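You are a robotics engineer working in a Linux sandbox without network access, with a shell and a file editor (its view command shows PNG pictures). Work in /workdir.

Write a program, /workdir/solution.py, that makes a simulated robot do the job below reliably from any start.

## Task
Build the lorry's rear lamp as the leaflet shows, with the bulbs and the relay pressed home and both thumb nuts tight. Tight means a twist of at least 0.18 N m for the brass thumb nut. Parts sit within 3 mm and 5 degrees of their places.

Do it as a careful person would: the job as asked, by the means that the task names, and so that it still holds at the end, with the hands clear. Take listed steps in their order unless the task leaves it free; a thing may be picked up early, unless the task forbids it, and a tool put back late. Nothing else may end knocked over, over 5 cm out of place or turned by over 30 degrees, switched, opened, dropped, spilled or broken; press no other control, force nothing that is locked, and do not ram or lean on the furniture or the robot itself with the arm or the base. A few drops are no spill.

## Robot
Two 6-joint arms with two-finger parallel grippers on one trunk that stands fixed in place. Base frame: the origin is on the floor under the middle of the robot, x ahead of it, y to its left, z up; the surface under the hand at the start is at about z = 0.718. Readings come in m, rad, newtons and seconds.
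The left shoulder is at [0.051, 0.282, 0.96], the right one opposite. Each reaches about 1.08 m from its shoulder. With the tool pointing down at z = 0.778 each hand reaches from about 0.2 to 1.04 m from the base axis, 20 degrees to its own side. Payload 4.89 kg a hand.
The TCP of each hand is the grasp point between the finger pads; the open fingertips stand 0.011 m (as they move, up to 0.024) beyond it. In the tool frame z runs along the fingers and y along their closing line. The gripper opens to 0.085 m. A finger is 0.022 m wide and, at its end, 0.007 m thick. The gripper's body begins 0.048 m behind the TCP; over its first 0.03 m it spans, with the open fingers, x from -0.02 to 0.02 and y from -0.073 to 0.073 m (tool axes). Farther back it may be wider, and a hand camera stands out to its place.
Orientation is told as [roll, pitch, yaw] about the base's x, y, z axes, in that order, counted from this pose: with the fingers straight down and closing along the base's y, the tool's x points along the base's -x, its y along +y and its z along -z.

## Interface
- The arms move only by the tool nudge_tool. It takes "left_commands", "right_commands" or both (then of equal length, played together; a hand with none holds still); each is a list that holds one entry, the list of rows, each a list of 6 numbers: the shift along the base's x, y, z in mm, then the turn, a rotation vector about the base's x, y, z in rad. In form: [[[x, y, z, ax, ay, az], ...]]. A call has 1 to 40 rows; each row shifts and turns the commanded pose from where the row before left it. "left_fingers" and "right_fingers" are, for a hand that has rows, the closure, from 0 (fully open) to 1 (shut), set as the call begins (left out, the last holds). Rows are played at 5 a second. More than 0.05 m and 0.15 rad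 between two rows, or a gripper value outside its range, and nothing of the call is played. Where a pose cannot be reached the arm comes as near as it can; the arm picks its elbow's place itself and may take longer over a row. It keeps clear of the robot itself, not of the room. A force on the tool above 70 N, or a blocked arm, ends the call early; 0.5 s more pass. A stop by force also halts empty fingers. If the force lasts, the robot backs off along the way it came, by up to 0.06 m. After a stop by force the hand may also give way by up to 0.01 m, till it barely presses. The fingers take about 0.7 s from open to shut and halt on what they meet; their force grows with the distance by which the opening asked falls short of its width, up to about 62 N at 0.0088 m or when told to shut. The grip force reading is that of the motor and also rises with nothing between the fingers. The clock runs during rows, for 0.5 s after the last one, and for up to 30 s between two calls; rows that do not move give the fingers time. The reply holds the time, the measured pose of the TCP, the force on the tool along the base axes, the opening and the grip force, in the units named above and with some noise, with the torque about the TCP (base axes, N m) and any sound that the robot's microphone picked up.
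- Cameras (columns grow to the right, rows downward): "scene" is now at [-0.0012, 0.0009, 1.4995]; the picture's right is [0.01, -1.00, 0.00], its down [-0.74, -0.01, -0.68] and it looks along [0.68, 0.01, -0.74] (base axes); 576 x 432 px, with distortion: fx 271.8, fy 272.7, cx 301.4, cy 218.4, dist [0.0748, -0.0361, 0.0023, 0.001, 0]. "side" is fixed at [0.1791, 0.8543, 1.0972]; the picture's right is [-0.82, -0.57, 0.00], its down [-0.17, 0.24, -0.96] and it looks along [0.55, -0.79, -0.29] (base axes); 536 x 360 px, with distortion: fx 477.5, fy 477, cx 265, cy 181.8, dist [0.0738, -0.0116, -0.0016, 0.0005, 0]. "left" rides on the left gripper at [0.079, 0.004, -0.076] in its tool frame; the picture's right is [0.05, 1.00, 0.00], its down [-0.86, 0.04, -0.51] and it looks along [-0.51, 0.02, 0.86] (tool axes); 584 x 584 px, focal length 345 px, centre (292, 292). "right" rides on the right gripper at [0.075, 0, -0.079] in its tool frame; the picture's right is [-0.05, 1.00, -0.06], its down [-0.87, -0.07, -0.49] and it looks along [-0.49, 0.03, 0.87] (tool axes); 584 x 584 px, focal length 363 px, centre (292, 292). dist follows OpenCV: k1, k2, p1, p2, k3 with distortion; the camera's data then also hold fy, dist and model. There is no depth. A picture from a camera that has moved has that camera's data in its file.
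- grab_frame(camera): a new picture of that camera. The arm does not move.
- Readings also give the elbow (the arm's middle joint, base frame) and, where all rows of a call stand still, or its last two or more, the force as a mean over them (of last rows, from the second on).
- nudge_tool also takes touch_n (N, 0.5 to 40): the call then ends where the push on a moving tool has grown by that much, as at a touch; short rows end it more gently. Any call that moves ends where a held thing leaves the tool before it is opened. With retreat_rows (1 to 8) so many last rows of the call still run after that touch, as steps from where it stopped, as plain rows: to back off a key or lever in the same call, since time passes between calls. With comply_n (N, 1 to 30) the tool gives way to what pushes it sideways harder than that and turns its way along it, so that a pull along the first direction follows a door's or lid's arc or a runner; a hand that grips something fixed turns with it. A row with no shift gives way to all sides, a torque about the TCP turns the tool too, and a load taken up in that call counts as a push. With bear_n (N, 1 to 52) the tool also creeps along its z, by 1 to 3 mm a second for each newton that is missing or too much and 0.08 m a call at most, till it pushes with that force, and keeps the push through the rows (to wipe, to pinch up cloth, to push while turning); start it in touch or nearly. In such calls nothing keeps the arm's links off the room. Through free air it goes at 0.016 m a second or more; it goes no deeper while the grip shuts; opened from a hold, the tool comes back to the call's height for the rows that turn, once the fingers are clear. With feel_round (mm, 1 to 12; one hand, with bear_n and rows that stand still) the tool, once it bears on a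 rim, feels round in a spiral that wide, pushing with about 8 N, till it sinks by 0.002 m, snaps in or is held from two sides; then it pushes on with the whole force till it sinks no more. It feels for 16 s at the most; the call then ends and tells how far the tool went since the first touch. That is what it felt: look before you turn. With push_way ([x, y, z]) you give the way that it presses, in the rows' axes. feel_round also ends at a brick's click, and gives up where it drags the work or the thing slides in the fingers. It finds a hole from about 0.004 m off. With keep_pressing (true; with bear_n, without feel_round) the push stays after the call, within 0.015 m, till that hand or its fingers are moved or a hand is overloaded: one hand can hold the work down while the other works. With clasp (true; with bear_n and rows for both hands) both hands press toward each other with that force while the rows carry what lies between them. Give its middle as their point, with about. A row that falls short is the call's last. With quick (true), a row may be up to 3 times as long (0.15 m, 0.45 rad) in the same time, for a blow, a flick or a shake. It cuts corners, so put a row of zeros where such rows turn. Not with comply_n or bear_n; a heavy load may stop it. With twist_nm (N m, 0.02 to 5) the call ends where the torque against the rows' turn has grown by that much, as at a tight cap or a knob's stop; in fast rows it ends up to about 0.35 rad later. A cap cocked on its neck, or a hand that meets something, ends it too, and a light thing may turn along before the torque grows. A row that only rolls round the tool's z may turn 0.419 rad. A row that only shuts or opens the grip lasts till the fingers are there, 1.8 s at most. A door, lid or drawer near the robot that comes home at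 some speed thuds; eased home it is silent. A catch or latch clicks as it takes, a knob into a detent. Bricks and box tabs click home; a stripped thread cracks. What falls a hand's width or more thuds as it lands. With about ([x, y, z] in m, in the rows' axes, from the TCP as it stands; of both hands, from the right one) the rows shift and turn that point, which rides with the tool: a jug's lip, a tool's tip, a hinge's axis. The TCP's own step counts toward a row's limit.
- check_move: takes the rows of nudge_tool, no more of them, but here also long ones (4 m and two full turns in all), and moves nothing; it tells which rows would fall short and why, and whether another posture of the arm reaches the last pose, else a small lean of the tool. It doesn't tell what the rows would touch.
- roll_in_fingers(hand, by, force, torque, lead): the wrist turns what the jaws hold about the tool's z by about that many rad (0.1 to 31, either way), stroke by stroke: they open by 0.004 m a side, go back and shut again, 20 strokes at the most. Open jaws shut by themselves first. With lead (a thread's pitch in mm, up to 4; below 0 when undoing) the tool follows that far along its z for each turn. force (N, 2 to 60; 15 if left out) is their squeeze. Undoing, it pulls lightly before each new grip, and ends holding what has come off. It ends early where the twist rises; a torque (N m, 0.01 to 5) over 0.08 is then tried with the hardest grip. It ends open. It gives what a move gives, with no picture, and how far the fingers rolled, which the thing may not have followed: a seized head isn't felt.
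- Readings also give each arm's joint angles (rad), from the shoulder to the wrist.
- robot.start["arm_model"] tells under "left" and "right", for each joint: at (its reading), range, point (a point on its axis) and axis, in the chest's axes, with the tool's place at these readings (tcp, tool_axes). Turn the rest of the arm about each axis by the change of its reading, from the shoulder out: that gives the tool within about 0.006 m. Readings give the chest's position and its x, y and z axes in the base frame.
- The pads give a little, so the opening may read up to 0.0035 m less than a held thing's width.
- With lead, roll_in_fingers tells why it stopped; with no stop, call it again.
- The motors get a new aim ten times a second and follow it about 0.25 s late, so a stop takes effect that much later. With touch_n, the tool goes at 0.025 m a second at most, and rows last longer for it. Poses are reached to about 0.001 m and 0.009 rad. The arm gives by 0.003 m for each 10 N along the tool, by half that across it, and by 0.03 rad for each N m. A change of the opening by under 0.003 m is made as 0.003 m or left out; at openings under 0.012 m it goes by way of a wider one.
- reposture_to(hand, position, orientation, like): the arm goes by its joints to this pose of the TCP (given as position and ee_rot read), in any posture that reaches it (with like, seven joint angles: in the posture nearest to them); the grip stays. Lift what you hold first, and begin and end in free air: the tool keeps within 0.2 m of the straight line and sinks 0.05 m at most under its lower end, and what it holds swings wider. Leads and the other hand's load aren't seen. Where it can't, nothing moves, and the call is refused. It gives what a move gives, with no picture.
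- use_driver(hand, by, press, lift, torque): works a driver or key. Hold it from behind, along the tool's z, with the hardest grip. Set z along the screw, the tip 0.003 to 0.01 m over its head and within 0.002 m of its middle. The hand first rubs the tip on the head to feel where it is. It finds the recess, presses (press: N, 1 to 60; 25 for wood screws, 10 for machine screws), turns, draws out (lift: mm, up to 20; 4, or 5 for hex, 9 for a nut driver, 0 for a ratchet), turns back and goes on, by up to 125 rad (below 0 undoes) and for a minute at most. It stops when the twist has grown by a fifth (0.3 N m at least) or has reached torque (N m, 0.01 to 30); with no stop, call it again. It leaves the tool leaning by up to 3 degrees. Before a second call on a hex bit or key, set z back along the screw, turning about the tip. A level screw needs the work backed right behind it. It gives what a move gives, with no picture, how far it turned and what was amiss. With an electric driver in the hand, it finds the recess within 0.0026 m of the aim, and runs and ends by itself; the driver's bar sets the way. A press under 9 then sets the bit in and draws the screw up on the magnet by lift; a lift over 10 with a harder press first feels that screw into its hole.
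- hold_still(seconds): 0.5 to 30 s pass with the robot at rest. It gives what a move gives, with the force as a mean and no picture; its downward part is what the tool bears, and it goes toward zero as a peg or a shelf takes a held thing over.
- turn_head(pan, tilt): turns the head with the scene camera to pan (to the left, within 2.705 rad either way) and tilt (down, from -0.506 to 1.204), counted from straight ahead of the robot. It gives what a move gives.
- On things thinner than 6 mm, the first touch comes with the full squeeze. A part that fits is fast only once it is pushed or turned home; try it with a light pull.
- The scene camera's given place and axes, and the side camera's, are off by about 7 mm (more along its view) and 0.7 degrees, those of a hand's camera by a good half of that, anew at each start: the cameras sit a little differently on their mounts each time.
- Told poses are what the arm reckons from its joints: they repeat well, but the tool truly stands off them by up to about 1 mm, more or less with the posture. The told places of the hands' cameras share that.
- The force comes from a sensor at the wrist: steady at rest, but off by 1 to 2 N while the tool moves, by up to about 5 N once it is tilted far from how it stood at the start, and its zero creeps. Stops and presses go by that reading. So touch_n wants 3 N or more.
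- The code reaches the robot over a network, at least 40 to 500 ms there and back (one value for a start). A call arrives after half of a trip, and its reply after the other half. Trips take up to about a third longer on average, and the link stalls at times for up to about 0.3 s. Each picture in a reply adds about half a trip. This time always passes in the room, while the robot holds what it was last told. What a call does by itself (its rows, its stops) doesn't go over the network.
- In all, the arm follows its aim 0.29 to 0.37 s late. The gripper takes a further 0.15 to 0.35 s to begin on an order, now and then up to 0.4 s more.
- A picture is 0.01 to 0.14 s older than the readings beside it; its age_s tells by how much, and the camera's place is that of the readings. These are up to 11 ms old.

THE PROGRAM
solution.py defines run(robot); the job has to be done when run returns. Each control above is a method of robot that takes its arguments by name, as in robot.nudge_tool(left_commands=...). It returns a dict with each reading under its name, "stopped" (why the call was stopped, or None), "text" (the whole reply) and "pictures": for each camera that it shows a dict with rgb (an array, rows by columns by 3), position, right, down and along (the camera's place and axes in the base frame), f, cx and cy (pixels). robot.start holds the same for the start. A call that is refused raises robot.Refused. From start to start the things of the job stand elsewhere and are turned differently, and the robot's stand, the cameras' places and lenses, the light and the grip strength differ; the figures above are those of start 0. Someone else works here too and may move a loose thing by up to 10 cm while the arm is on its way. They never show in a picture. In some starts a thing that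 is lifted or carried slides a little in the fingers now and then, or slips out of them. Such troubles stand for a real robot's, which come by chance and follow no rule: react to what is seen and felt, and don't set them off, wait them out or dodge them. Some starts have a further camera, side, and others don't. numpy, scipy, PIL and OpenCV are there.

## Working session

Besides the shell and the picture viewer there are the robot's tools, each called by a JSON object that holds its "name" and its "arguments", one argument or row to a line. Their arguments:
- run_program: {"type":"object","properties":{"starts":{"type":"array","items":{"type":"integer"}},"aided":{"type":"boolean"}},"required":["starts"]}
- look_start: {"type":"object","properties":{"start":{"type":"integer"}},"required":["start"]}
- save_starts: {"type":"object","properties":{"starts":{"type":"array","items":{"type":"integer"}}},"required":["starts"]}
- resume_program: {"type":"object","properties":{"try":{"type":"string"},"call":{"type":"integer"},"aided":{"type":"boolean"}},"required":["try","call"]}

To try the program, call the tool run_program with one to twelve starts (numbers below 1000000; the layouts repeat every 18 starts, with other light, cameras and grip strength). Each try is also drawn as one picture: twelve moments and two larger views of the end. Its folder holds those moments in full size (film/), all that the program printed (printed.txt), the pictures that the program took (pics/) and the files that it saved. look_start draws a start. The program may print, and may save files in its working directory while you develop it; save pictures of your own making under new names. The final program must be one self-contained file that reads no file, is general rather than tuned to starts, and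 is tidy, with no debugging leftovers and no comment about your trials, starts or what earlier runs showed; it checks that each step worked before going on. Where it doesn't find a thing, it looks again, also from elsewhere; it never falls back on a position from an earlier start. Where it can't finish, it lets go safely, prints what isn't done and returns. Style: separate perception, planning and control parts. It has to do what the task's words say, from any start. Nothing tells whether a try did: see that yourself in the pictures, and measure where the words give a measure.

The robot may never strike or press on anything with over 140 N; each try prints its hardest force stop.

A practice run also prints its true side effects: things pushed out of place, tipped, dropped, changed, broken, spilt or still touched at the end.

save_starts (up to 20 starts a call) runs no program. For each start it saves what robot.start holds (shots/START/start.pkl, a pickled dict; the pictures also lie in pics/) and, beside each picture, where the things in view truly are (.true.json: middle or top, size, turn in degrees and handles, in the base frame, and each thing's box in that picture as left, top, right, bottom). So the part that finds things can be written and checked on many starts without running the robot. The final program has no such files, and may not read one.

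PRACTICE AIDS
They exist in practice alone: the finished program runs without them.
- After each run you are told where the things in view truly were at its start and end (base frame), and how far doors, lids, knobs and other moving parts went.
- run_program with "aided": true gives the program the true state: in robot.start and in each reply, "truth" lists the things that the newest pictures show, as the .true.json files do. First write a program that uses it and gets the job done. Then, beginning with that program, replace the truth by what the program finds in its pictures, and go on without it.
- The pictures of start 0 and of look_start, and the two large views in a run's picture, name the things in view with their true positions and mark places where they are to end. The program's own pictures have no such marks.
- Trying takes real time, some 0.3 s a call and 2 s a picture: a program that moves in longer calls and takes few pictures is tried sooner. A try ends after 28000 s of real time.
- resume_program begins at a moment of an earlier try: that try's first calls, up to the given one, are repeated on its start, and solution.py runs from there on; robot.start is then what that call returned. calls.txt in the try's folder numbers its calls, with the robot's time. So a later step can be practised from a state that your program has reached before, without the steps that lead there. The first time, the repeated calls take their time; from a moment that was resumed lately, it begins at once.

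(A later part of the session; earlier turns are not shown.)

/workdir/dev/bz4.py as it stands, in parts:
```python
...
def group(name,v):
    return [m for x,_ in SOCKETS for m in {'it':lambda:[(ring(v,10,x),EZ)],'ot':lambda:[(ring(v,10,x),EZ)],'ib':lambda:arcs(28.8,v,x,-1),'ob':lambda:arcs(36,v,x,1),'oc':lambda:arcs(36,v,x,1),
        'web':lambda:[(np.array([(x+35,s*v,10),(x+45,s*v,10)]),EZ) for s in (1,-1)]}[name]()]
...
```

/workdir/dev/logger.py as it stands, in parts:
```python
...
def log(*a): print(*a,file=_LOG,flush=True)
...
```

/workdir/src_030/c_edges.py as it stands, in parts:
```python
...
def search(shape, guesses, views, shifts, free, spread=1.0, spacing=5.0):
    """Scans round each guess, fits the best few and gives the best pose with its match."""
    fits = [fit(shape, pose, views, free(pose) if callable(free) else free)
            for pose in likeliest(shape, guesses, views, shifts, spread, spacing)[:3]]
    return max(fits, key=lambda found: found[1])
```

{"name": "run_program", "arguments": {
  "starts": [213,216,218,61,200,205,56,59,62,70,87,96],
  "aided": true
}}

```text
start 213: the program ran to its end; ended at 1030 s after 532 calls; force stops 0; side effects: none; picture: runs/036_start213/film.png
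truly, at the start (base frame, m): lamp reflector middle [0.802, 0.347, 0.74], turned -128.0 degrees; amber lamp lens middle [0.659, -0.389, 0.755], turned -150.0 degrees; lamp reflector middle [0.83, 0.268, 0.74], turned -76.0 degrees; red lamp lens middle [0.764, -0.341, 0.755], turned 38.0 degrees; lamp reflector middle [0.887, 0.305, 0.74], turned 19.0 degrees; white lamp lens middle [0.603, -0.252, 0.752], turned 41.0 degrees; chrome lamp bezel middle [0.891, -0.045, 0.742], turned 105.0 degrees; lamp bulb middle [0.646, 0.306, 0.729], turned 37.0 degrees; lamp bulb middle [0.811, 0.172, 0.738], turned -66.0 degrees; lamp bulb middle [0.609, 0.022, 0.729], turned -142.0 degrees; brass thumb nut middle [0.842, -0.407, 0.735], turned 153.0 degrees; brass thumb nut middle [0.884, -0.215, 0.735], turned 95.0 degrees; flasher relay middle [0.891, -0.394, 0.741], turned -46.0 degrees; rear lamp housing middle [0.735, -0.014, 0.748], turned -94.0 degrees
truly, at the end (base frame, m): lamp reflector middle [0.764, 0.063, 0.756], turned -110.0 degrees; amber lamp lens middle [0.764, 0.063, 0.771], turned -100.0 degrees; lamp reflector middle [0.751, -0.094, 0.756], turned 132.0 degrees; red lamp lens middle [0.758, -0.016, 0.771], turned 89.0 degrees; lamp reflector middle [0.758, -0.016, 0.756], turned -51.0 degrees; white lamp lens middle [0.751, -0.095, 0.771], turned 88.0 degrees; chrome lamp bezel middle [0.758, -0.015, 0.752], turned 85.0 degrees; lamp bulb middle [0.646, 0.306, 0.729], turned 36.0 degrees; lamp bulb middle [0.812, 0.172, 0.738], turned -66.0 degrees; lamp bulb middle [0.609, 0.022, 0.729], turned -142.0 degrees; brass thumb nut middle [0.842, -0.407, 0.735], turned 153.0 degrees; brass thumb nut middle [0.884, -0.215, 0.735], turned 95.0 degrees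; flasher relay middle [0.891, -0.394, 0.741], turned -48.0 degrees; teal bike shorts middle [0.704, -0.584, 0.751], its own corners (two of the hem, then the upper outer ends) [[0.657, -0.57, 0.72], [0.654, -0.688, 0.72], [0.761, -0.71, 0.723], [0.799, -0.564, 0.721]], the middle of its top edge [0.719, -0.662, 0.72], 19% lying open
Not done: left bulb, middle bulb, right bulb, left thumb nut, right thumb nut, relay.

start 216: the simulator could not run this start; take another

start 218: the program ran to its end; ended at 1391 s after 680 calls; force stops 0; side effects: none; picture: runs/036_start218/film.png
truly, at the start (base frame, m): lamp reflector middle [0.827, 0.376, 0.725], turned 173.0 degrees; amber lamp lens middle [0.849, -0.431, 0.748], turned -146.0 degrees; lamp reflector middle [0.658, 0.092, 0.725], turned -43.0 degrees; red lamp lens middle [0.758, -0.393, 0.748], turned 86.0 degrees; lamp reflector middle [0.964, 0.226, 0.734], turned -171.0 degrees; white lamp lens middle [0.644, -0.295, 0.744], turned -4.0 degrees; chrome lamp bezel middle [0.931, -0.06, 0.736], turned 81.0 degrees; lamp bulb middle [0.872, 0.14, 0.731], turned 119.0 degrees; lamp bulb middle [0.9, 0.263, 0.731], turned -56.0 degrees; lamp bulb middle [0.817, 0.135, 0.731], turned 170.0 degrees; brass thumb nut middle [0.936, -0.258, 0.728], turned -68.0 degrees; brass thumb nut middle [1.015, -0.355, 0.719], turned -147.0 degrees; flasher relay middle [0.822, -0.262, 0.735], turned -127.0 degrees; rear lamp housing middle [0.78, -0.062, 0.742], turned -93.0 degrees
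truly, at the end (base frame, m): lamp reflector middle [0.804, -0.063, 0.749], turned 103.0 degrees; amber lamp lens middle [0.808, 0.017, 0.764], turned -116.0 degrees; lamp reflector middle [0.8, -0.143, 0.749], turned -20.0 degrees; red lamp lens middle [0.804, -0.062, 0.764], turned 145.0 degrees; lamp reflector middle [0.807, 0.017, 0.749], turned 164.0 degrees; white lamp lens middle [0.8, -0.143, 0.764], turned 167.0 degrees; chrome lamp bezel middle [0.804, -0.063, 0.746], turned 87.0 degrees; lamp bulb middle [0.871, 0.14, 0.731], turned 119.0 degrees; lamp bulb middle [0.9, 0.263, 0.731], turned -56.0 degrees; lamp bulb middle [0.817, 0.135, 0.731], turned 170.0 degrees; brass thumb nut middle [0.936, -0.258, 0.728], turned -68.0 degrees; brass thumb nut middle [1.015, -0.355, 0.719], turned -147.0 degrees; flasher relay middle [0.822, -0.262, 0.735], turned -147.0 degrees; teal bike shorts middle [0.769, -0.633, 0.745], its own corners (two of the hem, then the upper outer ends) [[0.722, -0.621, 0.713], [0.723, -0.739, 0.713], [0.831, -0.758, 0.716], [0.863, -0.61, 0.715]], the middle of its top edge [0.787, -0.711, 0.713], 19% lying open
truly, parts that move: brown carton left bottom flap turns from 90 (shut) to 0 (open) degrees: 0 at the start, 0 to 0 on the way, 0 at the end; brown carton back wall turns from 90 (shut) to 0 (open) degrees: 178 at the start, 178 to 178 on the way, 178 at the end
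Stopped: a bezel is not to be found.
Not done: left bulb, middle bulb, right bulb, bezel, left thumb nut, right thumb nut, relay.

start 61: the program ran to its end; ended at 1063 s after 503 calls; force stops 0; side effects: none; picture: runs/036_start61/film.png
truly, at the start (base frame, m): lamp reflector middle [0.665, 0.425, 0.73], turned 94.0 degrees; amber lamp lens middle [0.627, -0.394, 0.752], turned 62.0 degrees; lamp reflector middle [0.529, 0.196, 0.73], turned 144.0 degrees; red lamp lens middle [0.779, -0.408, 0.751], turned -81.0 degrees; lamp reflector middle [0.756, 0.444, 0.73], turned -140.0 degrees; white lamp lens middle [0.608, -0.216, 0.754], turned 11.0 degrees; chrome lamp bezel middle [0.846, -0.019, 0.741], turned 109.0 degrees; lamp bulb middle [0.8, 0.303, 0.737], turned -7.0 degrees; lamp bulb middle [0.662, 0.189, 0.737], turned 176.0 degrees; lamp bulb middle [0.882, 0.407, 0.728], turned -39.0 degrees; brass thumb nut middle [0.963, -0.405, 0.725], turned -9.0 degrees; brass thumb nut middle [0.852, -0.183, 0.734], turned -159.0 degrees; flasher relay middle [0.924, -0.267, 0.731], turned 120.0 degrees; rear lamp housing middle [0.691, -0.001, 0.747], turned -92.0 degrees; lamp kit board middle [0.744, -0.002, 0.73], turned -92.0 degrees
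truly, at the end (base frame, m): lamp reflector middle [0.712, -0.081, 0.755], turned 22.0 degrees; amber lamp lens middle [0.717, 0.077, 0.77], turned 176.0 degrees; lamp reflector middle [0.717, 0.077, 0.755], turned 120.0 degrees; red lamp lens middle [0.843, -0.005, 0.754], turned -78.0 degrees; lamp reflector middle [0.714, -0.002, 0.755], turned 169.0 degrees; white lamp lens middle [0.712, -0.08, 0.77], turned 57.0 degrees; chrome lamp bezel middle [0.844, -0.005, 0.741], turned 88.0 degrees; lamp bulb middle [0.801, 0.303, 0.737], turned -7.0 degrees; lamp bulb middle [0.662, 0.189, 0.737], turned 176.0 degrees; lamp bulb middle [0.882, 0.407, 0.728], turned -39.0 degrees; brass thumb nut middle [0.963, -0.405, 0.725], turned -9.0 degrees; brass thumb nut middle [0.852, -0.183, 0.734], turned -159.0 degrees; flasher relay middle [0.924, -0.267, 0.731], turned 120.0 degrees; teal bike shorts middle [0.686, -0.572, 0.75], its own corners (two of the hem, then the upper outer ends) [[0.639, -0.56, 0.719], [0.641, -0.678, 0.719], [0.75, -0.696, 0.722], [0.78, -0.547, 0.72]], the middle of its top edge [0.705, -0.649, 0.719], 19% lying open
Stopped: a lens is not to be found.
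Not done: left bulb, middle bulb, right bulb, middle lens, bezel, left thumb nut, right thumb nut, relay.

start 200: the program ran to its end; ended at 1358 s after 650 calls; force stops 0; side effects: none; picture: runs/036_start200/film.png
truly, at the start (base frame, m): lamp reflector middle [0.827, 0.376, 0.725], turned 173.0 degrees; amber lamp lens middle [0.849, -0.431, 0.748], turned -146.0 degrees; lamp reflector middle [0.658, 0.092, 0.725], turned -43.0 degrees; red lamp lens middle [0.758, -0.393, 0.748], turned 86.0 degrees; lamp reflector middle [0.964, 0.226, 0.734], turned -171.0 degrees; white lamp lens middle [0.644, -0.295, 0.744], turned -4.0 degrees; chrome lamp bezel middle [0.931, -0.06, 0.736], turned 81.0 degrees; lamp bulb middle [0.872, 0.14, 0.731], turned 119.0 degrees; lamp bulb middle [0.9, 0.263, 0.731], turned -56.0 degrees; lamp bulb middle [0.817, 0.135, 0.731], turned 170.0 degrees; brass thumb nut middle [0.936, -0.258, 0.728], turned -68.0 degrees; brass thumb nut middle [1.015, -0.355, 0.719], turned -147.0 degrees; flasher relay middle [0.822, -0.262, 0.735], turned -127.0 degrees; rear lamp housing middle [0.78, -0.062, 0.742], turned -93.0 degrees; teal bike shorts middle [0.769, -0.633, 0.745], its own corners (two of the hem, then the upper outer ends) [[0.722, -0.621, 0.713], [0.723, -0.739, 0.713], [0.831, -0.758, 0.716], [0.863, -0.61, 0.715]], the middle of its top edge [0.787, -0.711, 0.713], 19% lying open; lamp kit board middle [0.834, -0.064, 0.724], turned -93.0 degrees
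truly, at the end (base frame, m): lamp reflector middle [0.803, -0.063, 0.749], turned 108.0 degrees; amber lamp lens middle [0.936, 0.009, 0.759], turned -95.0 degrees; lamp reflector middle [0.8, -0.142, 0.749], turned -24.0 degrees; red lamp lens middle [0.803, -0.063, 0.764], turned 133.0 degrees; lamp reflector middle [0.807, 0.016, 0.749], turned 156.0 degrees; white lamp lens middle [0.799, -0.142, 0.764], turned 44.0 degrees; chrome lamp bezel middle [0.932, -0.07, 0.738], turned 88.0 degrees; lamp bulb middle [0.871, 0.14, 0.731], turned 119.0 degrees; lamp bulb middle [0.9, 0.263, 0.731], turned -56.0 degrees; lamp bulb middle [0.817, 0.135, 0.731], turned 170.0 degrees; brass thumb nut middle [0.936, -0.258, 0.728], turned -68.0 degrees; brass thumb nut middle [1.015, -0.355, 0.719], turned -147.0 degrees; flasher relay middle [0.822, -0.262, 0.735], turned -128.0 degrees; teal bike shorts middle [0.769, -0.633, 0.745], its own corners (two of the hem, then the upper outer ends) [[0.722, -0.621, 0.713], [0.723, -0.739, 0.713], [0.831, -0.758, 0.716], [0.863, -0.61, 0.715]], the middle of its top edge [0.787, -0.711, 0.713], 19% lying open
truly, parts that move: brown carton left bottom flap turns from 90 (shut) to 0 (open) degrees: 0 at the start, 0 to 0 on the way, 0 at the end
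Stopped: a lens is not to be found.
Not done: left bulb, middle bulb, right bulb, left lens, bezel, left thumb nut, right thumb nut, relay.

start 205: the program ran to its end; ended at 1018 s after 503 calls; force stops 0; side effects: none; picture: runs/036_start205/film.png
truly, at the start (base frame, m): lamp reflector middle [0.665, 0.425, 0.73], turned 94.0 degrees; amber lamp lens middle [0.627, -0.394, 0.752], turned 62.0 degrees; lamp reflector middle [0.529, 0.196, 0.73], turned 144.0 degrees; red lamp lens middle [0.779, -0.408, 0.751], turned -81.0 degrees; lamp reflector middle [0.756, 0.444, 0.73], turned -140.0 degrees; white lamp lens middle [0.608, -0.216, 0.754], turned 11.0 degrees; chrome lamp bezel middle [0.846, -0.019, 0.741], turned 109.0 degrees; lamp bulb middle [0.8, 0.303, 0.737], turned -7.0 degrees; lamp bulb middle [0.662, 0.189, 0.737], turned 176.0 degrees; lamp bulb middle [0.882, 0.407, 0.728], turned -39.0 degrees; brass thumb nut middle [0.963, -0.405, 0.725], turned -9.0 degrees; brass thumb nut middle [0.852, -0.183, 0.734], turned -159.0 degrees; flasher relay middle [0.924, -0.267, 0.731], turned 120.0 degrees; rear lamp housing middle [0.691, -0.001, 0.747], turned -92.0 degrees; lamp kit board middle [0.744, -0.002, 0.73], turned -92.0 degrees
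truly, at the end (base frame, m): lamp reflector middle [0.712, -0.081, 0.755], turned 14.0 degrees; amber lamp lens middle [0.716, 0.077, 0.77], turned 175.0 degrees; lamp reflector middle [0.716, 0.077, 0.755], turned 129.0 degrees; red lamp lens middle [0.714, -0.002, 0.77], turned -72.0 degrees; lamp reflector middle [0.714, -0.002, 0.755], turned 159.0 degrees; white lamp lens middle [0.712, -0.08, 0.77], turned 58.0 degrees; chrome lamp bezel middle [0.714, -0.001, 0.751], turned 88.0 degrees; lamp bulb middle [0.801, 0.303, 0.737], turned -7.0 degrees; lamp bulb middle [0.662, 0.189, 0.737], turned 176.0 degrees; lamp bulb middle [0.882, 0.407, 0.728], turned -39.0 degrees; brass thumb nut middle [0.963, -0.405, 0.725], turned -9.0 degrees; brass thumb nut middle [0.852, -0.183, 0.734], turned -159.0 degrees; flasher relay middle [0.924, -0.267, 0.731], turned 120.0 degrees; teal bike shorts middle [0.686, -0.572, 0.75], its own corners (two of the hem, then the upper outer ends) [[0.639, -0.56, 0.719], [0.641, -0.678, 0.719], [0.75, -0.696, 0.722], [0.78, -0.547, 0.72]], the middle of its top edge [0.705, -0.649, 0.719], 19% lying open
Not done: left bulb, middle bulb, right bulb, left thumb nut, right thumb nut, relay.

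start 56: the program ran to its end; ended at 1114 s after 569 calls; force stops 0; side effects: none; picture: runs/036_start56/film.png
truly, at the start (base frame, m): lamp reflector middle [0.827, 0.376, 0.725], turned 173.0 degrees; amber lamp lens middle [0.849, -0.431, 0.748], turned -146.0 degrees; lamp reflector middle [0.658, 0.092, 0.725], turned -43.0 degrees; red lamp lens middle [0.758, -0.393, 0.748], turned 86.0 degrees; lamp reflector middle [0.964, 0.226, 0.734], turned -171.0 degrees; white lamp lens middle [0.644, -0.295, 0.744], turned -4.0 degrees; chrome lamp bezel middle [0.931, -0.06, 0.736], turned 81.0 degrees; lamp bulb middle [0.872, 0.14, 0.731], turned 119.0 degrees; lamp bulb middle [0.9, 0.263, 0.731], turned -56.0 degrees; lamp bulb middle [0.817, 0.135, 0.731], turned 170.0 degrees; brass thumb nut middle [0.936, -0.258, 0.728], turned -68.0 degrees; brass thumb nut middle [1.015, -0.355, 0.719], turned -147.0 degrees; flasher relay middle [0.822, -0.262, 0.735], turned -127.0 degrees; rear lamp housing middle [0.78, -0.062, 0.742], turned -93.0 degrees; lamp kit board middle [0.834, -0.064, 0.724], turned -93.0 degrees; teal bike shorts middle [0.769, -0.633, 0.745], its own corners (two of the hem, then the upper outer ends) [[0.722, -0.621, 0.713], [0.723, -0.739, 0.713], [0.831, -0.758, 0.716], [0.863, -0.61, 0.715]], the middle of its top edge [0.787, -0.711, 0.713], 19% lying open
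truly, at the end (base frame, m): lamp reflector middle [0.804, -0.063, 0.749], turned 109.0 degrees; amber lamp lens middle [0.808, 0.017, 0.764], turned -114.0 degrees; lamp reflector middle [0.8, -0.143, 0.749], turned -25.0 degrees; red lamp lens middle [0.803, -0.063, 0.764], turned 133.0 degrees; lamp reflector middle [0.807, 0.016, 0.749], turned 158.0 degrees; white lamp lens middle [0.801, -0.142, 0.764], turned 43.0 degrees; chrome lamp bezel middle [0.804, -0.063, 0.746], turned 88.0 degrees; lamp bulb middle [0.871, 0.14, 0.731], turned 119.0 degrees; lamp bulb middle [0.9, 0.263, 0.731], turned -56.0 degrees; lamp bulb middle [0.817, 0.135, 0.731], turned 170.0 degrees; brass thumb nut middle [0.936, -0.258, 0.728], turned -68.0 degrees; brass thumb nut middle [1.015, -0.355, 0.719], turned -147.0 degrees; flasher relay middle [0.822, -0.262, 0.735], turned -148.0 degrees; teal bike shorts middle [0.769, -0.633, 0.745], its own corners (two of the hem, then the upper outer ends) [[0.722, -0.621, 0.713], [0.723, -0.739, 0.713], [0.831, -0.758, 0.716], [0.863, -0.61, 0.715]], the middle of its top edge [0.787, -0.711, 0.713], 19% lying open
truly, parts that move: brown carton left bottom flap turns from 90 (shut) to 0 (open) degrees: 0 at the start, 0 to 0 on the way, 0 at the end
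Not done: left bulb, middle bulb, right bulb, left thumb nut, right thumb nut, relay.

start 59: the program ran to its end; ended at 1199 s after 645 calls; force stops 0; side effects: none; picture: runs/036_start59/film.png
truly, at the start (base frame, m): lamp reflector middle [0.67, 0.367, 0.732], turned 37.0 degrees; amber lamp lens middle [0.809, -0.353, 0.75], turned -140.0 degrees; lamp reflector middle [0.935, 0.221, 0.736], turned -178.0 degrees; red lamp lens middle [0.645, -0.327, 0.75], turned 20.0 degrees; lamp reflector middle [0.779, 0.448, 0.727], turned -95.0 degrees; white lamp lens middle [0.623, -0.209, 0.747], turned -92.0 degrees; chrome lamp bezel middle [0.916, -0.029, 0.738], turned 105.0 degrees; lamp bulb middle [0.696, 0.23, 0.734], turned -176.0 degrees; lamp bulb middle [0.848, 0.178, 0.734], turned -54.0 degrees; lamp bulb middle [0.795, 0.331, 0.734], turned 140.0 degrees; brass thumb nut middle [0.974, -0.348, 0.721], turned -179.0 degrees; brass thumb nut middle [0.903, -0.385, 0.73], turned 134.0 degrees; flasher relay middle [0.888, -0.442, 0.728], turned 43.0 degrees; rear lamp housing middle [0.753, -0.011, 0.744], turned -95.0 degrees; lamp kit board middle [0.806, -0.015, 0.726], turned -95.0 degrees; teal bike shorts middle [0.72, -0.581, 0.747], its own corners (two of the hem, then the upper outer ends) [[0.674, -0.567, 0.715], [0.67, -0.685, 0.715], [0.777, -0.708, 0.719], [0.815, -0.561, 0.717]], the middle of its top edge [0.735, -0.659, 0.715], 19% lying open
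truly, at the end (base frame, m): lamp reflector middle [0.77, -0.091, 0.751], turned -23.0 degrees; amber lamp lens middle [0.783, 0.066, 0.766], turned -115.0 degrees; lamp reflector middle [0.784, 0.066, 0.751], turned 140.0 degrees; red lamp lens middle [0.777, -0.012, 0.766], turned 63.0 degrees; lamp reflector middle [0.776, -0.012, 0.751], turned -162.0 degrees; white lamp lens middle [0.771, -0.091, 0.766], turned -27.0 degrees; chrome lamp bezel middle [0.777, -0.013, 0.748], turned -94.0 degrees; lamp bulb middle [0.696, 0.23, 0.734], turned -176.0 degrees; lamp bulb middle [0.848, 0.178, 0.734], turned -54.0 degrees; lamp bulb middle [0.795, 0.331, 0.734], turned 140.0 degrees; brass thumb nut middle [0.974, -0.348, 0.721], turned -179.0 degrees; brass thumb nut middle [0.903, -0.385, 0.73], turned 134.0 degrees; flasher relay middle [0.888, -0.442, 0.728], turned 43.0 degrees; teal bike shorts middle [0.72, -0.581, 0.747], its own corners (two of the hem, then the upper outer ends) [[0.674, -0.567, 0.715], [0.67, -0.685, 0.715], [0.777, -0.708, 0.719], [0.815, -0.561, 0.717]], the middle of its top edge [0.735, -0.659, 0.715], 19% lying open
Not done: left bulb, middle bulb, right bulb, left thumb nut, right thumb nut, relay.

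start 62: the program ran to its end; ended at 1086 s after 555 calls; force stops 0; side effects: none; picture: runs/036_start62/film.png
truly, at the start (base frame, m): lamp reflector middle [0.832, 0.185, 0.735], turned 142.0 degrees; amber lamp lens middle [0.476, -0.484, 0.741], turned -131.0 degrees; lamp reflector middle [0.94, 0.124, 0.735], turned 61.0 degrees; red lamp lens middle [0.638, -0.328, 0.749], turned 22.0 degrees; lamp reflector middle [0.691, 0.119, 0.735], turned -18.0 degrees; white lamp lens middle [0.739, -0.498, 0.749], turned 10.0 degrees; chrome lamp bezel middle [0.886, -0.148, 0.737], turned -97.0 degrees; lamp bulb middle [0.834, 0.299, 0.725], turned 0.0 degrees; lamp bulb middle [0.669, 0.179, 0.727], turned 147.0 degrees; lamp bulb middle [0.634, -0.068, 0.725], turned -43.0 degrees; brass thumb nut middle [0.885, -0.518, 0.73], turned -115.0 degrees; brass thumb nut middle [0.803, -0.355, 0.73], turned 166.0 degrees; flasher relay middle [0.812, -0.403, 0.736], turned 128.0 degrees; teal bike shorts middle [0.681, -0.699, 0.747], its own corners (two of the hem, then the upper outer ends) [[0.635, -0.683, 0.715], [0.627, -0.801, 0.715], [0.733, -0.827, 0.719], [0.777, -0.682, 0.717]], the middle of its top edge [0.693, -0.777, 0.716], 19% lying open; rear lamp housing middle [0.738, -0.13, 0.743], turned -97.0 degrees; lamp kit board middle [0.789, -0.136, 0.726], turned -97.0 degrees
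truly, at the end (base frame, m): lamp reflector middle [0.771, -0.058, 0.75], turned 101.0 degrees; amber lamp lens middle [0.771, -0.058, 0.765], turned -75.0 degrees; lamp reflector middle [0.761, -0.133, 0.75], turned -47.0 degrees; red lamp lens middle [0.762, -0.134, 0.765], turned 60.0 degrees; lamp reflector middle [0.752, -0.209, 0.75], turned 76.0 degrees; white lamp lens middle [0.752, -0.209, 0.765], turned 61.0 degrees; chrome lamp bezel middle [0.761, -0.133, 0.747], turned -97.0 degrees; lamp bulb middle [0.834, 0.299, 0.725], turned 0.0 degrees; lamp bulb middle [0.669, 0.179, 0.727], turned 147.0 degrees; lamp bulb middle [0.634, -0.07, 0.725], turned -42.0 degrees; brass thumb nut middle [0.885, -0.518, 0.73], turned -115.0 degrees; brass thumb nut middle [0.803, -0.355, 0.73], turned 166.0 degrees; flasher relay middle [0.812, -0.403, 0.736], turned 140.0 degrees; teal bike shorts middle [0.681, -0.699, 0.747], its own corners (two of the hem, then the upper outer ends) [[0.635, -0.683, 0.715], [0.627, -0.801, 0.715], [0.733, -0.827, 0.719], [0.777, -0.682, 0.717]], the middle of its top edge [0.693, -0.777, 0.716], 19% lying open
truly, parts that move: brown carton left bottom flap turns from 90 (shut) to 0 (open) degrees: 0 at the start, 0 to 0 on the way, 0 at the end; brown carton back bottom flap turns from 90 (shut) to 0 (open) degrees: 0 at the start, 0 to 0 on the way, 0 at the end
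Not done: left bulb, middle bulb, right bulb, left thumb nut, right thumb nut, relay.

start 70: the program ran to its end; ended at 1975 s after 872 calls; force stops 0; side effects: none; picture: runs/036_start70/film.png
truly, at the start (base frame, m): lamp reflector middle [1.007, 0.358, 0.739], turned 89.0 degrees; amber lamp lens middle [0.707, -0.385, 0.756], turned -142.0 degrees; lamp reflector middle [0.596, -0.01, 0.733], turned 132.0 degrees; red lamp lens middle [0.713, -0.282, 0.756], turned 125.0 degrees; lamp reflector middle [0.602, 0.158, 0.733], turned 93.0 degrees; white lamp lens middle [0.833, -0.334, 0.756], turned 74.0 degrees; chrome lamp bezel middle [0.934, -0.049, 0.744], turned -104.0 degrees; lamp bulb middle [0.94, 0.161, 0.739], turned -97.0 degrees; lamp bulb middle [0.909, 0.38, 0.731], turned -163.0 degrees; lamp bulb middle [0.709, 0.307, 0.735], turned -135.0 degrees; brass thumb nut middle [0.877, -0.396, 0.736], turned -58.0 degrees; brass thumb nut middle [0.848, -0.255, 0.736], turned -88.0 degrees; flasher relay middle [0.963, -0.298, 0.743], turned -37.0 degrees; teal bike shorts middle [0.77, -0.595, 0.753], its own corners (two of the hem, then the upper outer ends) [[0.723, -0.582, 0.721], [0.722, -0.7, 0.721], [0.83, -0.72, 0.725], [0.864, -0.572, 0.723]], the middle of its top edge [0.787, -0.672, 0.721], 19% lying open
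truly, at the end (base frame, m): lamp reflector middle [0.809, -0.103, 0.757], turned -22.0 degrees; amber lamp lens middle [0.818, 0.054, 0.772], turned -116.0 degrees; lamp reflector middle [0.818, 0.054, 0.757], turned 112.0 degrees; red lamp lens middle [0.814, -0.024, 0.772], turned 177.0 degrees; lamp reflector middle [0.814, -0.024, 0.757], turned 43.0 degrees; white lamp lens middle [0.809, -0.103, 0.772], turned 110.0 degrees; chrome lamp bezel middle [0.814, -0.024, 0.754], turned -93.0 degrees; lamp bulb middle [0.94, 0.161, 0.74], turned -99.0 degrees; lamp bulb middle [0.909, 0.38, 0.731], turned -163.0 degrees; lamp bulb middle [0.708, 0.307, 0.734], turned -135.0 degrees; brass thumb nut middle [0.877, -0.396, 0.736], turned -58.0 degrees; brass thumb nut middle [0.848, -0.255, 0.736], turned -88.0 degrees; flasher relay middle [0.963, -0.298, 0.743], turned -40.0 degrees; teal bike shorts middle [0.77, -0.595, 0.753], its own corners (two of the hem, then the upper outer ends) [[0.723, -0.582, 0.721], [0.722, -0.7, 0.721], [0.83, -0.72, 0.725], [0.864, -0.572, 0.723]], the middle of its top edge [0.787, -0.672, 0.721], 19% lying open
truly, parts that move: brown carton left wall turns from 90 (shut) to 0 (open) degrees: 2 at the start, 2 to 2 on the way, 2 at the end
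Stopped: a bezel is not to be found.
Not done: left bulb, middle bulb, right bulb, bezel, left thumb nut, right thumb nut, relay.

start 87: the program ran to its end; ended at 1250 s after 624 calls; force stops 0; side effects: none; picture: runs/036_start87/film.png
truly, at the start (base frame, m): lamp reflector middle [0.802, 0.347, 0.74], turned -128.0 degrees; amber lamp lens middle [0.659, -0.389, 0.755], turned -150.0 degrees; lamp reflector middle [0.83, 0.268, 0.74], turned -76.0 degrees; red lamp lens middle [0.764, -0.341, 0.755], turned 38.0 degrees; lamp reflector middle [0.887, 0.305, 0.74], turned 19.0 degrees; white lamp lens middle [0.603, -0.252, 0.752], turned 41.0 degrees; chrome lamp bezel middle [0.891, -0.045, 0.742], turned 105.0 degrees; lamp bulb middle [0.646, 0.306, 0.729], turned 37.0 degrees; lamp bulb middle [0.811, 0.172, 0.738], turned -66.0 degrees; lamp bulb middle [0.609, 0.022, 0.729], turned -142.0 degrees; brass thumb nut middle [0.842, -0.407, 0.735], turned 153.0 degrees; brass thumb nut middle [0.884, -0.215, 0.735], turned 95.0 degrees; flasher relay middle [0.891, -0.394, 0.741], turned -46.0 degrees; rear lamp housing middle [0.735, -0.014, 0.748], turned -94.0 degrees; lamp kit board middle [0.788, -0.018, 0.731], turned -94.0 degrees
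truly, at the end (base frame, m): lamp reflector middle [0.764, 0.063, 0.756], turned -139.0 degrees; amber lamp lens middle [0.764, 0.063, 0.771], turned -116.0 degrees; lamp reflector middle [0.752, -0.094, 0.756], turned 139.0 degrees; red lamp lens middle [0.758, -0.016, 0.771], turned 85.0 degrees; lamp reflector middle [0.759, -0.015, 0.756], turned -56.0 degrees; white lamp lens middle [0.753, -0.094, 0.771], turned 106.0 degrees; chrome lamp bezel middle [0.759, -0.015, 0.752], turned 86.0 degrees; lamp bulb middle [0.646, 0.306, 0.729], turned 36.0 degrees; lamp bulb middle [0.812, 0.172, 0.738], turned -68.0 degrees; lamp bulb middle [0.609, 0.022, 0.729], turned -142.0 degrees; brass thumb nut middle [0.842, -0.407, 0.735], turned 153.0 degrees; brass thumb nut middle [0.884, -0.215, 0.735], turned 95.0 degrees; flasher relay middle [0.891, -0.394, 0.741], turned -48.0 degrees; teal bike shorts middle [0.704, -0.584, 0.751], its own corners (two of the hem, then the upper outer ends) [[0.657, -0.57, 0.72], [0.654, -0.688, 0.72], [0.761, -0.71, 0.723], [0.799, -0.564, 0.721]], the middle of its top edge [0.719, -0.662, 0.72], 19% lying open
Not done: left bulb, middle bulb, right bulb, left thumb nut, right thumb nut, relay.

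start 96: the program ran to its end; ended at 1101 s after 547 calls; force stops 0; side effects: none; picture: runs/036_start96/film.png
truly, at the start (base frame, m): lamp reflector middle [0.408, 0.238, 0.728], turned -95.0 degrees; amber lamp lens middle [0.649, -0.099, 0.751], turned -114.0 degrees; lamp reflector middle [0.852, 0.562, 0.728], turned -103.0 degrees; red lamp lens middle [0.926, -0.158, 0.742], turned -73.0 degrees; lamp reflector middle [0.821, 0.341, 0.736], turned 138.0 degrees; white lamp lens middle [0.635, -0.192, 0.751], turned -179.0 degrees; chrome lamp bezel middle [0.798, 0.158, 0.738], turned 105.0 degrees; lamp bulb middle [0.904, 0.387, 0.726], turned -147.0 degrees; lamp bulb middle [0.534, 0.43, 0.726], turned -142.0 degrees; lamp bulb middle [0.662, 0.5, 0.734], turned -159.0 degrees; brass thumb nut middle [0.776, -0.093, 0.731], turned 130.0 degrees; brass thumb nut middle [0.715, -0.13, 0.731], turned 5.0 degrees; flasher relay middle [0.836, -0.245, 0.729], turned -149.0 degrees; rear lamp housing middle [0.658, 0.154, 0.744], turned -91.0 degrees; lamp kit board middle [0.71, 0.153, 0.727], turned -91.0 degrees; teal bike shorts middle [0.66, -0.417, 0.748], its own corners (two of the hem, then the upper outer ends) [[0.613, -0.406, 0.717], [0.616, -0.524, 0.717], [0.725, -0.54, 0.72], [0.753, -0.391, 0.718]], the middle of its top edge [0.68, -0.494, 0.717], 19% lying open
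truly, at the end (base frame, m): lamp reflector middle [0.681, 0.154, 0.752], turned -139.0 degrees; amber lamp lens middle [0.683, 0.229, 0.766], turned -93.0 degrees; lamp reflector middle [0.68, 0.078, 0.752], turned 136.0 degrees; red lamp lens middle [0.681, 0.153, 0.766], turned -69.0 degrees; lamp reflector middle [0.683, 0.229, 0.752], turned 99.0 degrees; white lamp lens middle [0.679, 0.077, 0.766], turned -136.0 degrees; chrome lamp bezel middle [0.681, 0.154, 0.748], turned 89.0 degrees; lamp bulb middle [0.904, 0.387, 0.726], turned -147.0 degrees; lamp bulb middle [0.534, 0.43, 0.726], turned -142.0 degrees; lamp bulb middle [0.662, 0.5, 0.734], turned -159.0 degrees; brass thumb nut middle [0.776, -0.093, 0.731], turned 130.0 degrees; brass thumb nut middle [0.715, -0.13, 0.731], turned 5.0 degrees; flasher relay middle [0.836, -0.245, 0.729], turned -149.0 degrees; teal bike shorts middle [0.66, -0.417, 0.748], its own corners (two of the hem, then the upper outer ends) [[0.613, -0.406, 0.717], [0.616, -0.524, 0.717], [0.725, -0.54, 0.72], [0.753, -0.391, 0.718]], the middle of its top edge [0.68, -0.494, 0.717], 19% lying open; folded orange bike shorts middle [0.487, -0.739, 0.739], turned 0.0 degrees; folded black bike shorts middle [0.49, -0.758, 0.723], turned -2.0 degrees
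truly, parts that move: brown carton back bottom flap turns from 90 (shut) to 0 (open) degrees: 0 at the start, 0 to 0 on the way, 0 at the end
Not done: left bulb, middle bulb, right bulb, left thumb nut, right thumb nut, relay.
```

```bash
cd /workdir; cat > dev/bt.py <<'E'
import sys,re,glob
for r in sorted(glob.glob('/workdir/runs/%s_*'%sys.argv[1])):
    try: L=[' '.join(l.split()) for l in open(r+'/log.txt') if not l.lstrip().startswith('#')]
    except Exception: continue
    o='';on=False
    for l in L:
        w=l.split()
        if l.startswith('TRIAL'): on=True; o+='\n  %s%s:'%(w[1],w[2])
        if not on: continue
        if l.startswith('OFF'): o+=' /off'
        if l.startswith('LOWER'): o+=' L%.0f'%float(w[-1].strip(']') or w[-2])
        if l.startswith('TRUTH') and 'after' in l:
            m=re.search(r'chr(\[.*?\])',l); o+=(' ease' if 'ease' in l else '')+(m.group(1).replace(' ','') if m else '?')
        if l.startswith('EXAMINE') and 'None' in l and not o.endswith('N'*3): o+='N'
        if l.startswith('DRAW'): o+=' FAST'
        if l.startswith('!!') and w[1] not in('set_down','bring'): o+=' !'+' '.join(w[1:])[:60]
    print(r.split('start')[1],o)
E
python3 dev/bt.py 036
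```

```text
200 
  A#220: L2[6,16] /off L-1[-4,6]
  B#280: L20[6,16] /off L-1[-4,6]
  C#342: L1[6,16] /off L-1[-4,6]
  D#404: L38[4,40] ease[6,16] /off L22[-6,12]NN !LENSES #494 FalseNNN !do_step Trouble a lens is not to be found #648
205 
  A#216: L0[5,15] /off L-1[-5,5]
  B#275: L0[5,15] /off L-1[-5,5]
  C#340: L1[5,15] /off L-1[-5,5]
  D#403: L12[4,39] ease[5,15] /off L-1[-5,5]
  E#474: L49[5,15]
213 
  A#240: L0[5,15] /off L-1[-5,5]
  B#298: L1[5,15] /off L-1[-5,5]
  C#360: L0[5,15] /off L-1[-5,5]
  D#427: L12[4,38] ease[5,15] /off L-1[-5,5]
  E#500: L46[5,15]
216 
  A#237: L35[5,14] /off L-1[-5,5]
  B#298: L1[5,14] /off L-1[-5,5]
  C#360: L1[5,14] /off L5[-5,5]
  D#433: L48[28,64] ease[5,14]NN
218 
  A#238: L1[5,15] /off L-2[-5,5]
  B#296: L1[5,15] /off L-1[-5,5]
  C#363: L0[5,15] /off L-2[-5,5]
  D#433: L11[4,38] ease[5,15] /off L-1[-5,5]
  E#510: L50[30,65]N ease[5,15]NN !do_step Trouble a bezel is not to be found #678
56 
  A#243: L0[5,15] /off L-1[-15,6]N L-0[-5,5]
  B#347: L0[5,15] /off L-1[-5,5]
  C#413: L14[5,15] /off L-1[-5,5]
  D#477: L43[5,15] /off L-1[-5,5]
  E#537: L22[5,15]
59 
  A#214: L0[5,15] /off L-2[-15,6] L-0[-15,6] !take Mishap it was no longer where it had been seen #301N L0[-5,5]
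  B#346: L20[5,15] /off L-1[-15,6] L-1[-5,5]
  C#438: L44[5,15] /off L-1[-5,5]
  D#503: L42[5,15] /off L-1[-15,6] L-0[-15,6] L-0[-5,5]
  E#612: L49[5,15]
61 
  A#213: L1[4,14] /off L4[-6,4]
  B#276: L1[4,14] /off !lower Mishap it slipped out of the fingers #348NNN !check_lenses Trouble a lens is not to be found #501
62 
  A#233: L0[5,14] /off L-1[-14,6] L-4[-5,5]
  B#318: L1[5,14] /off L-1[-5,5]
  C#384: L18[5,14] /off L-1[-5,5]
  D#448: L11[4,37] ease[5,14] /off L-1[-5,5]
  E#524: L48[5,14]
70 
  A#245: L46[4,13] /off L-1[-19,16]N L-0[-16,5] L0[-16,4] L-0[-16,4]NN L1[-6,3]
  B#455: L1[4,13] /off L-2[-6,3]
  C#519: L44[4,13] /off L-1[-6,3]
  D#585: L48[4,13] /off L-1[-6,3]
  E#649: L50[29,63]NNN ease[4,13]NN !do_step Trouble a bezel is not to be found #870
87 
  A#222: L1[4,14] /off L1[-6,4]
  B#279: L1[4,14] /off !lower Mishap it slipped out of the fingers #329N ease[4,14] ease[4,14] ease[4,14] L-1[-6,4]
  C#418: L19[4,14] /off L-1[-6,4]
  D#488: L48[4,14] /off L-1[-16,5]N L-0[-6,4]
  E#589: L48[4,14]
96 
  A#222: L1[4,14] /off L-1[-6,4]
  B#284: L1[4,14] /off L-1[-6,4]
  C#353: L17[4,14] /off L-1[-6,4]
  D#422: L12[2,37] ease[4,14] /off L-1[-6,4]
  E#501: L21[25,35] ease[4,14]
```

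```bash
cd /workdir
sed -n '/^class Run/,$p' dev/lib.py | head -30; grep -v '^ *#' runs/036_start70/log.txt | awk '/TRIAL E/{f=1} f' | tr -s ' ' | cut -c1-130 | head -24
```

```text
class Run:
    def __init__(s,run):
        s.name=run; s.C=calls(run); s.K=keeps(run); s.s=[k for k in s.K if k[0]=='site'][0][2]; s.site=Site(Pose(*s.s['frame']),Kit(s.s['scale'])); s.kit=s.site.kit
        s.rd={}; rd={}
        for i,(n,kw,rep) in enumerate(s.C):
            if n!='grab_frame': rd=dict(rd,**rep)
            s.rd[i]=rd
    def kind(s,name): return getattr(s.kit,name.split()[-1])
    def view(s,i):
        n,kw,rep=s.C[i]; h=kw['camera']; rd=s.rd[i]; b=s.s['bias'][h]; p=unpic(rep['pictures'][h])
        v=View(dict(p,position=p['position']+b),Pose(*s.s[h]),Pose(rd[h+'_position']+b,Rotation.from_euler('xyz',rd[h+'_ee_rot']).as_matrix()@R0),rd[h+'_opening']); v.truth=rep.get('truth'); v.side=h; v.n=i
        return v
    def before(s,i,k=1): return [s.view(j) for j in [j for j in range(i+1) if s.C[j][0]=='grab_frame'][-k:]]
def drawn(site,p): return site.frame.to_local(p)/site.kit.mm
TRIAL E #649
==== STEP bezel #649 t1323
EXAMINE #653 bezel at[ -1. 155.5 -0.4] t0 err[0.2 1.1 0.8] T0 s0.44
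PLAN bezel R c2.1 tilt20/20 w69 op85/85 seat
SEEN #658 bezel at[ -1. 155.5 -0.4] t0 err[0.2 1.1 0.8] T0 s0.47 [ 0.2 -0.3 -0.1]
INFINGERS #668 at[-0.5 24. 77.6] t0 err[ 0.1 -0. 1.9] T0 s0.45 d [-0.2 0.1 0.2] [-0.1 0.1 -0. ]
LOWER #670 [ 0.3 0. 49.8]
HOUSING #677 [-0.1 0.1] -0.03 s0.54 [ 1. -0.7]
NOTSEEN #677 bezel at[-0.1 24.1 9. ] t0 err[ -1.9 0.6 -37. ] T19 s0.00 [-0.3 -0.4 -0.3]
TRUTH #677 after set amb[0, 54] red[0, 54] whi[0, 54] chr[29, 63]
EXAMINE #681 bezel None was at[-0.1 24.1 9. ] t0 err[ -1.9 0.6 -37. ] T19
SEARCH #687 False bezel []
SEARCH #687 True bezel []
EXAMINE #691 bezel None was at[-0.1 24.1 9. ] t0 err[ -1.9 0.6 -37. ] T19
SEARCH #697 False bezel []
SEARCH #697 True bezel []
SEARCH #731 False bezel []
SEARCH #731 False relay [[269.0, 188.0, -2.0]]
SEARCH #731 False thumb nut [[233.0, 73.0, -5.0], [375.0, 111.0, -5.0]]
SEARCH #731 False bulb [[-204.0, 133.0, -2.0], [-333.0, -114.0, -12.0], [-430.0, 100.0, -11.0]]
SEARCH #731 True bezel [[-1.0, 24.0, 49.0], [-0.0, 26.0, 45.0], [60.0, -16.0, 54.0]]
EXAMINE #735 bezel None was at[ 59.9 -16.1 54.4] t12 err[-44.3 -55.5 7.2] T19
SEARCH #735 False bezel []
SEARCH #735 True bezel [[-1.0, 24.0, 49.0], [-0.0, 26.0, 45.0], [60.0, -16.0, 54.0]]
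```

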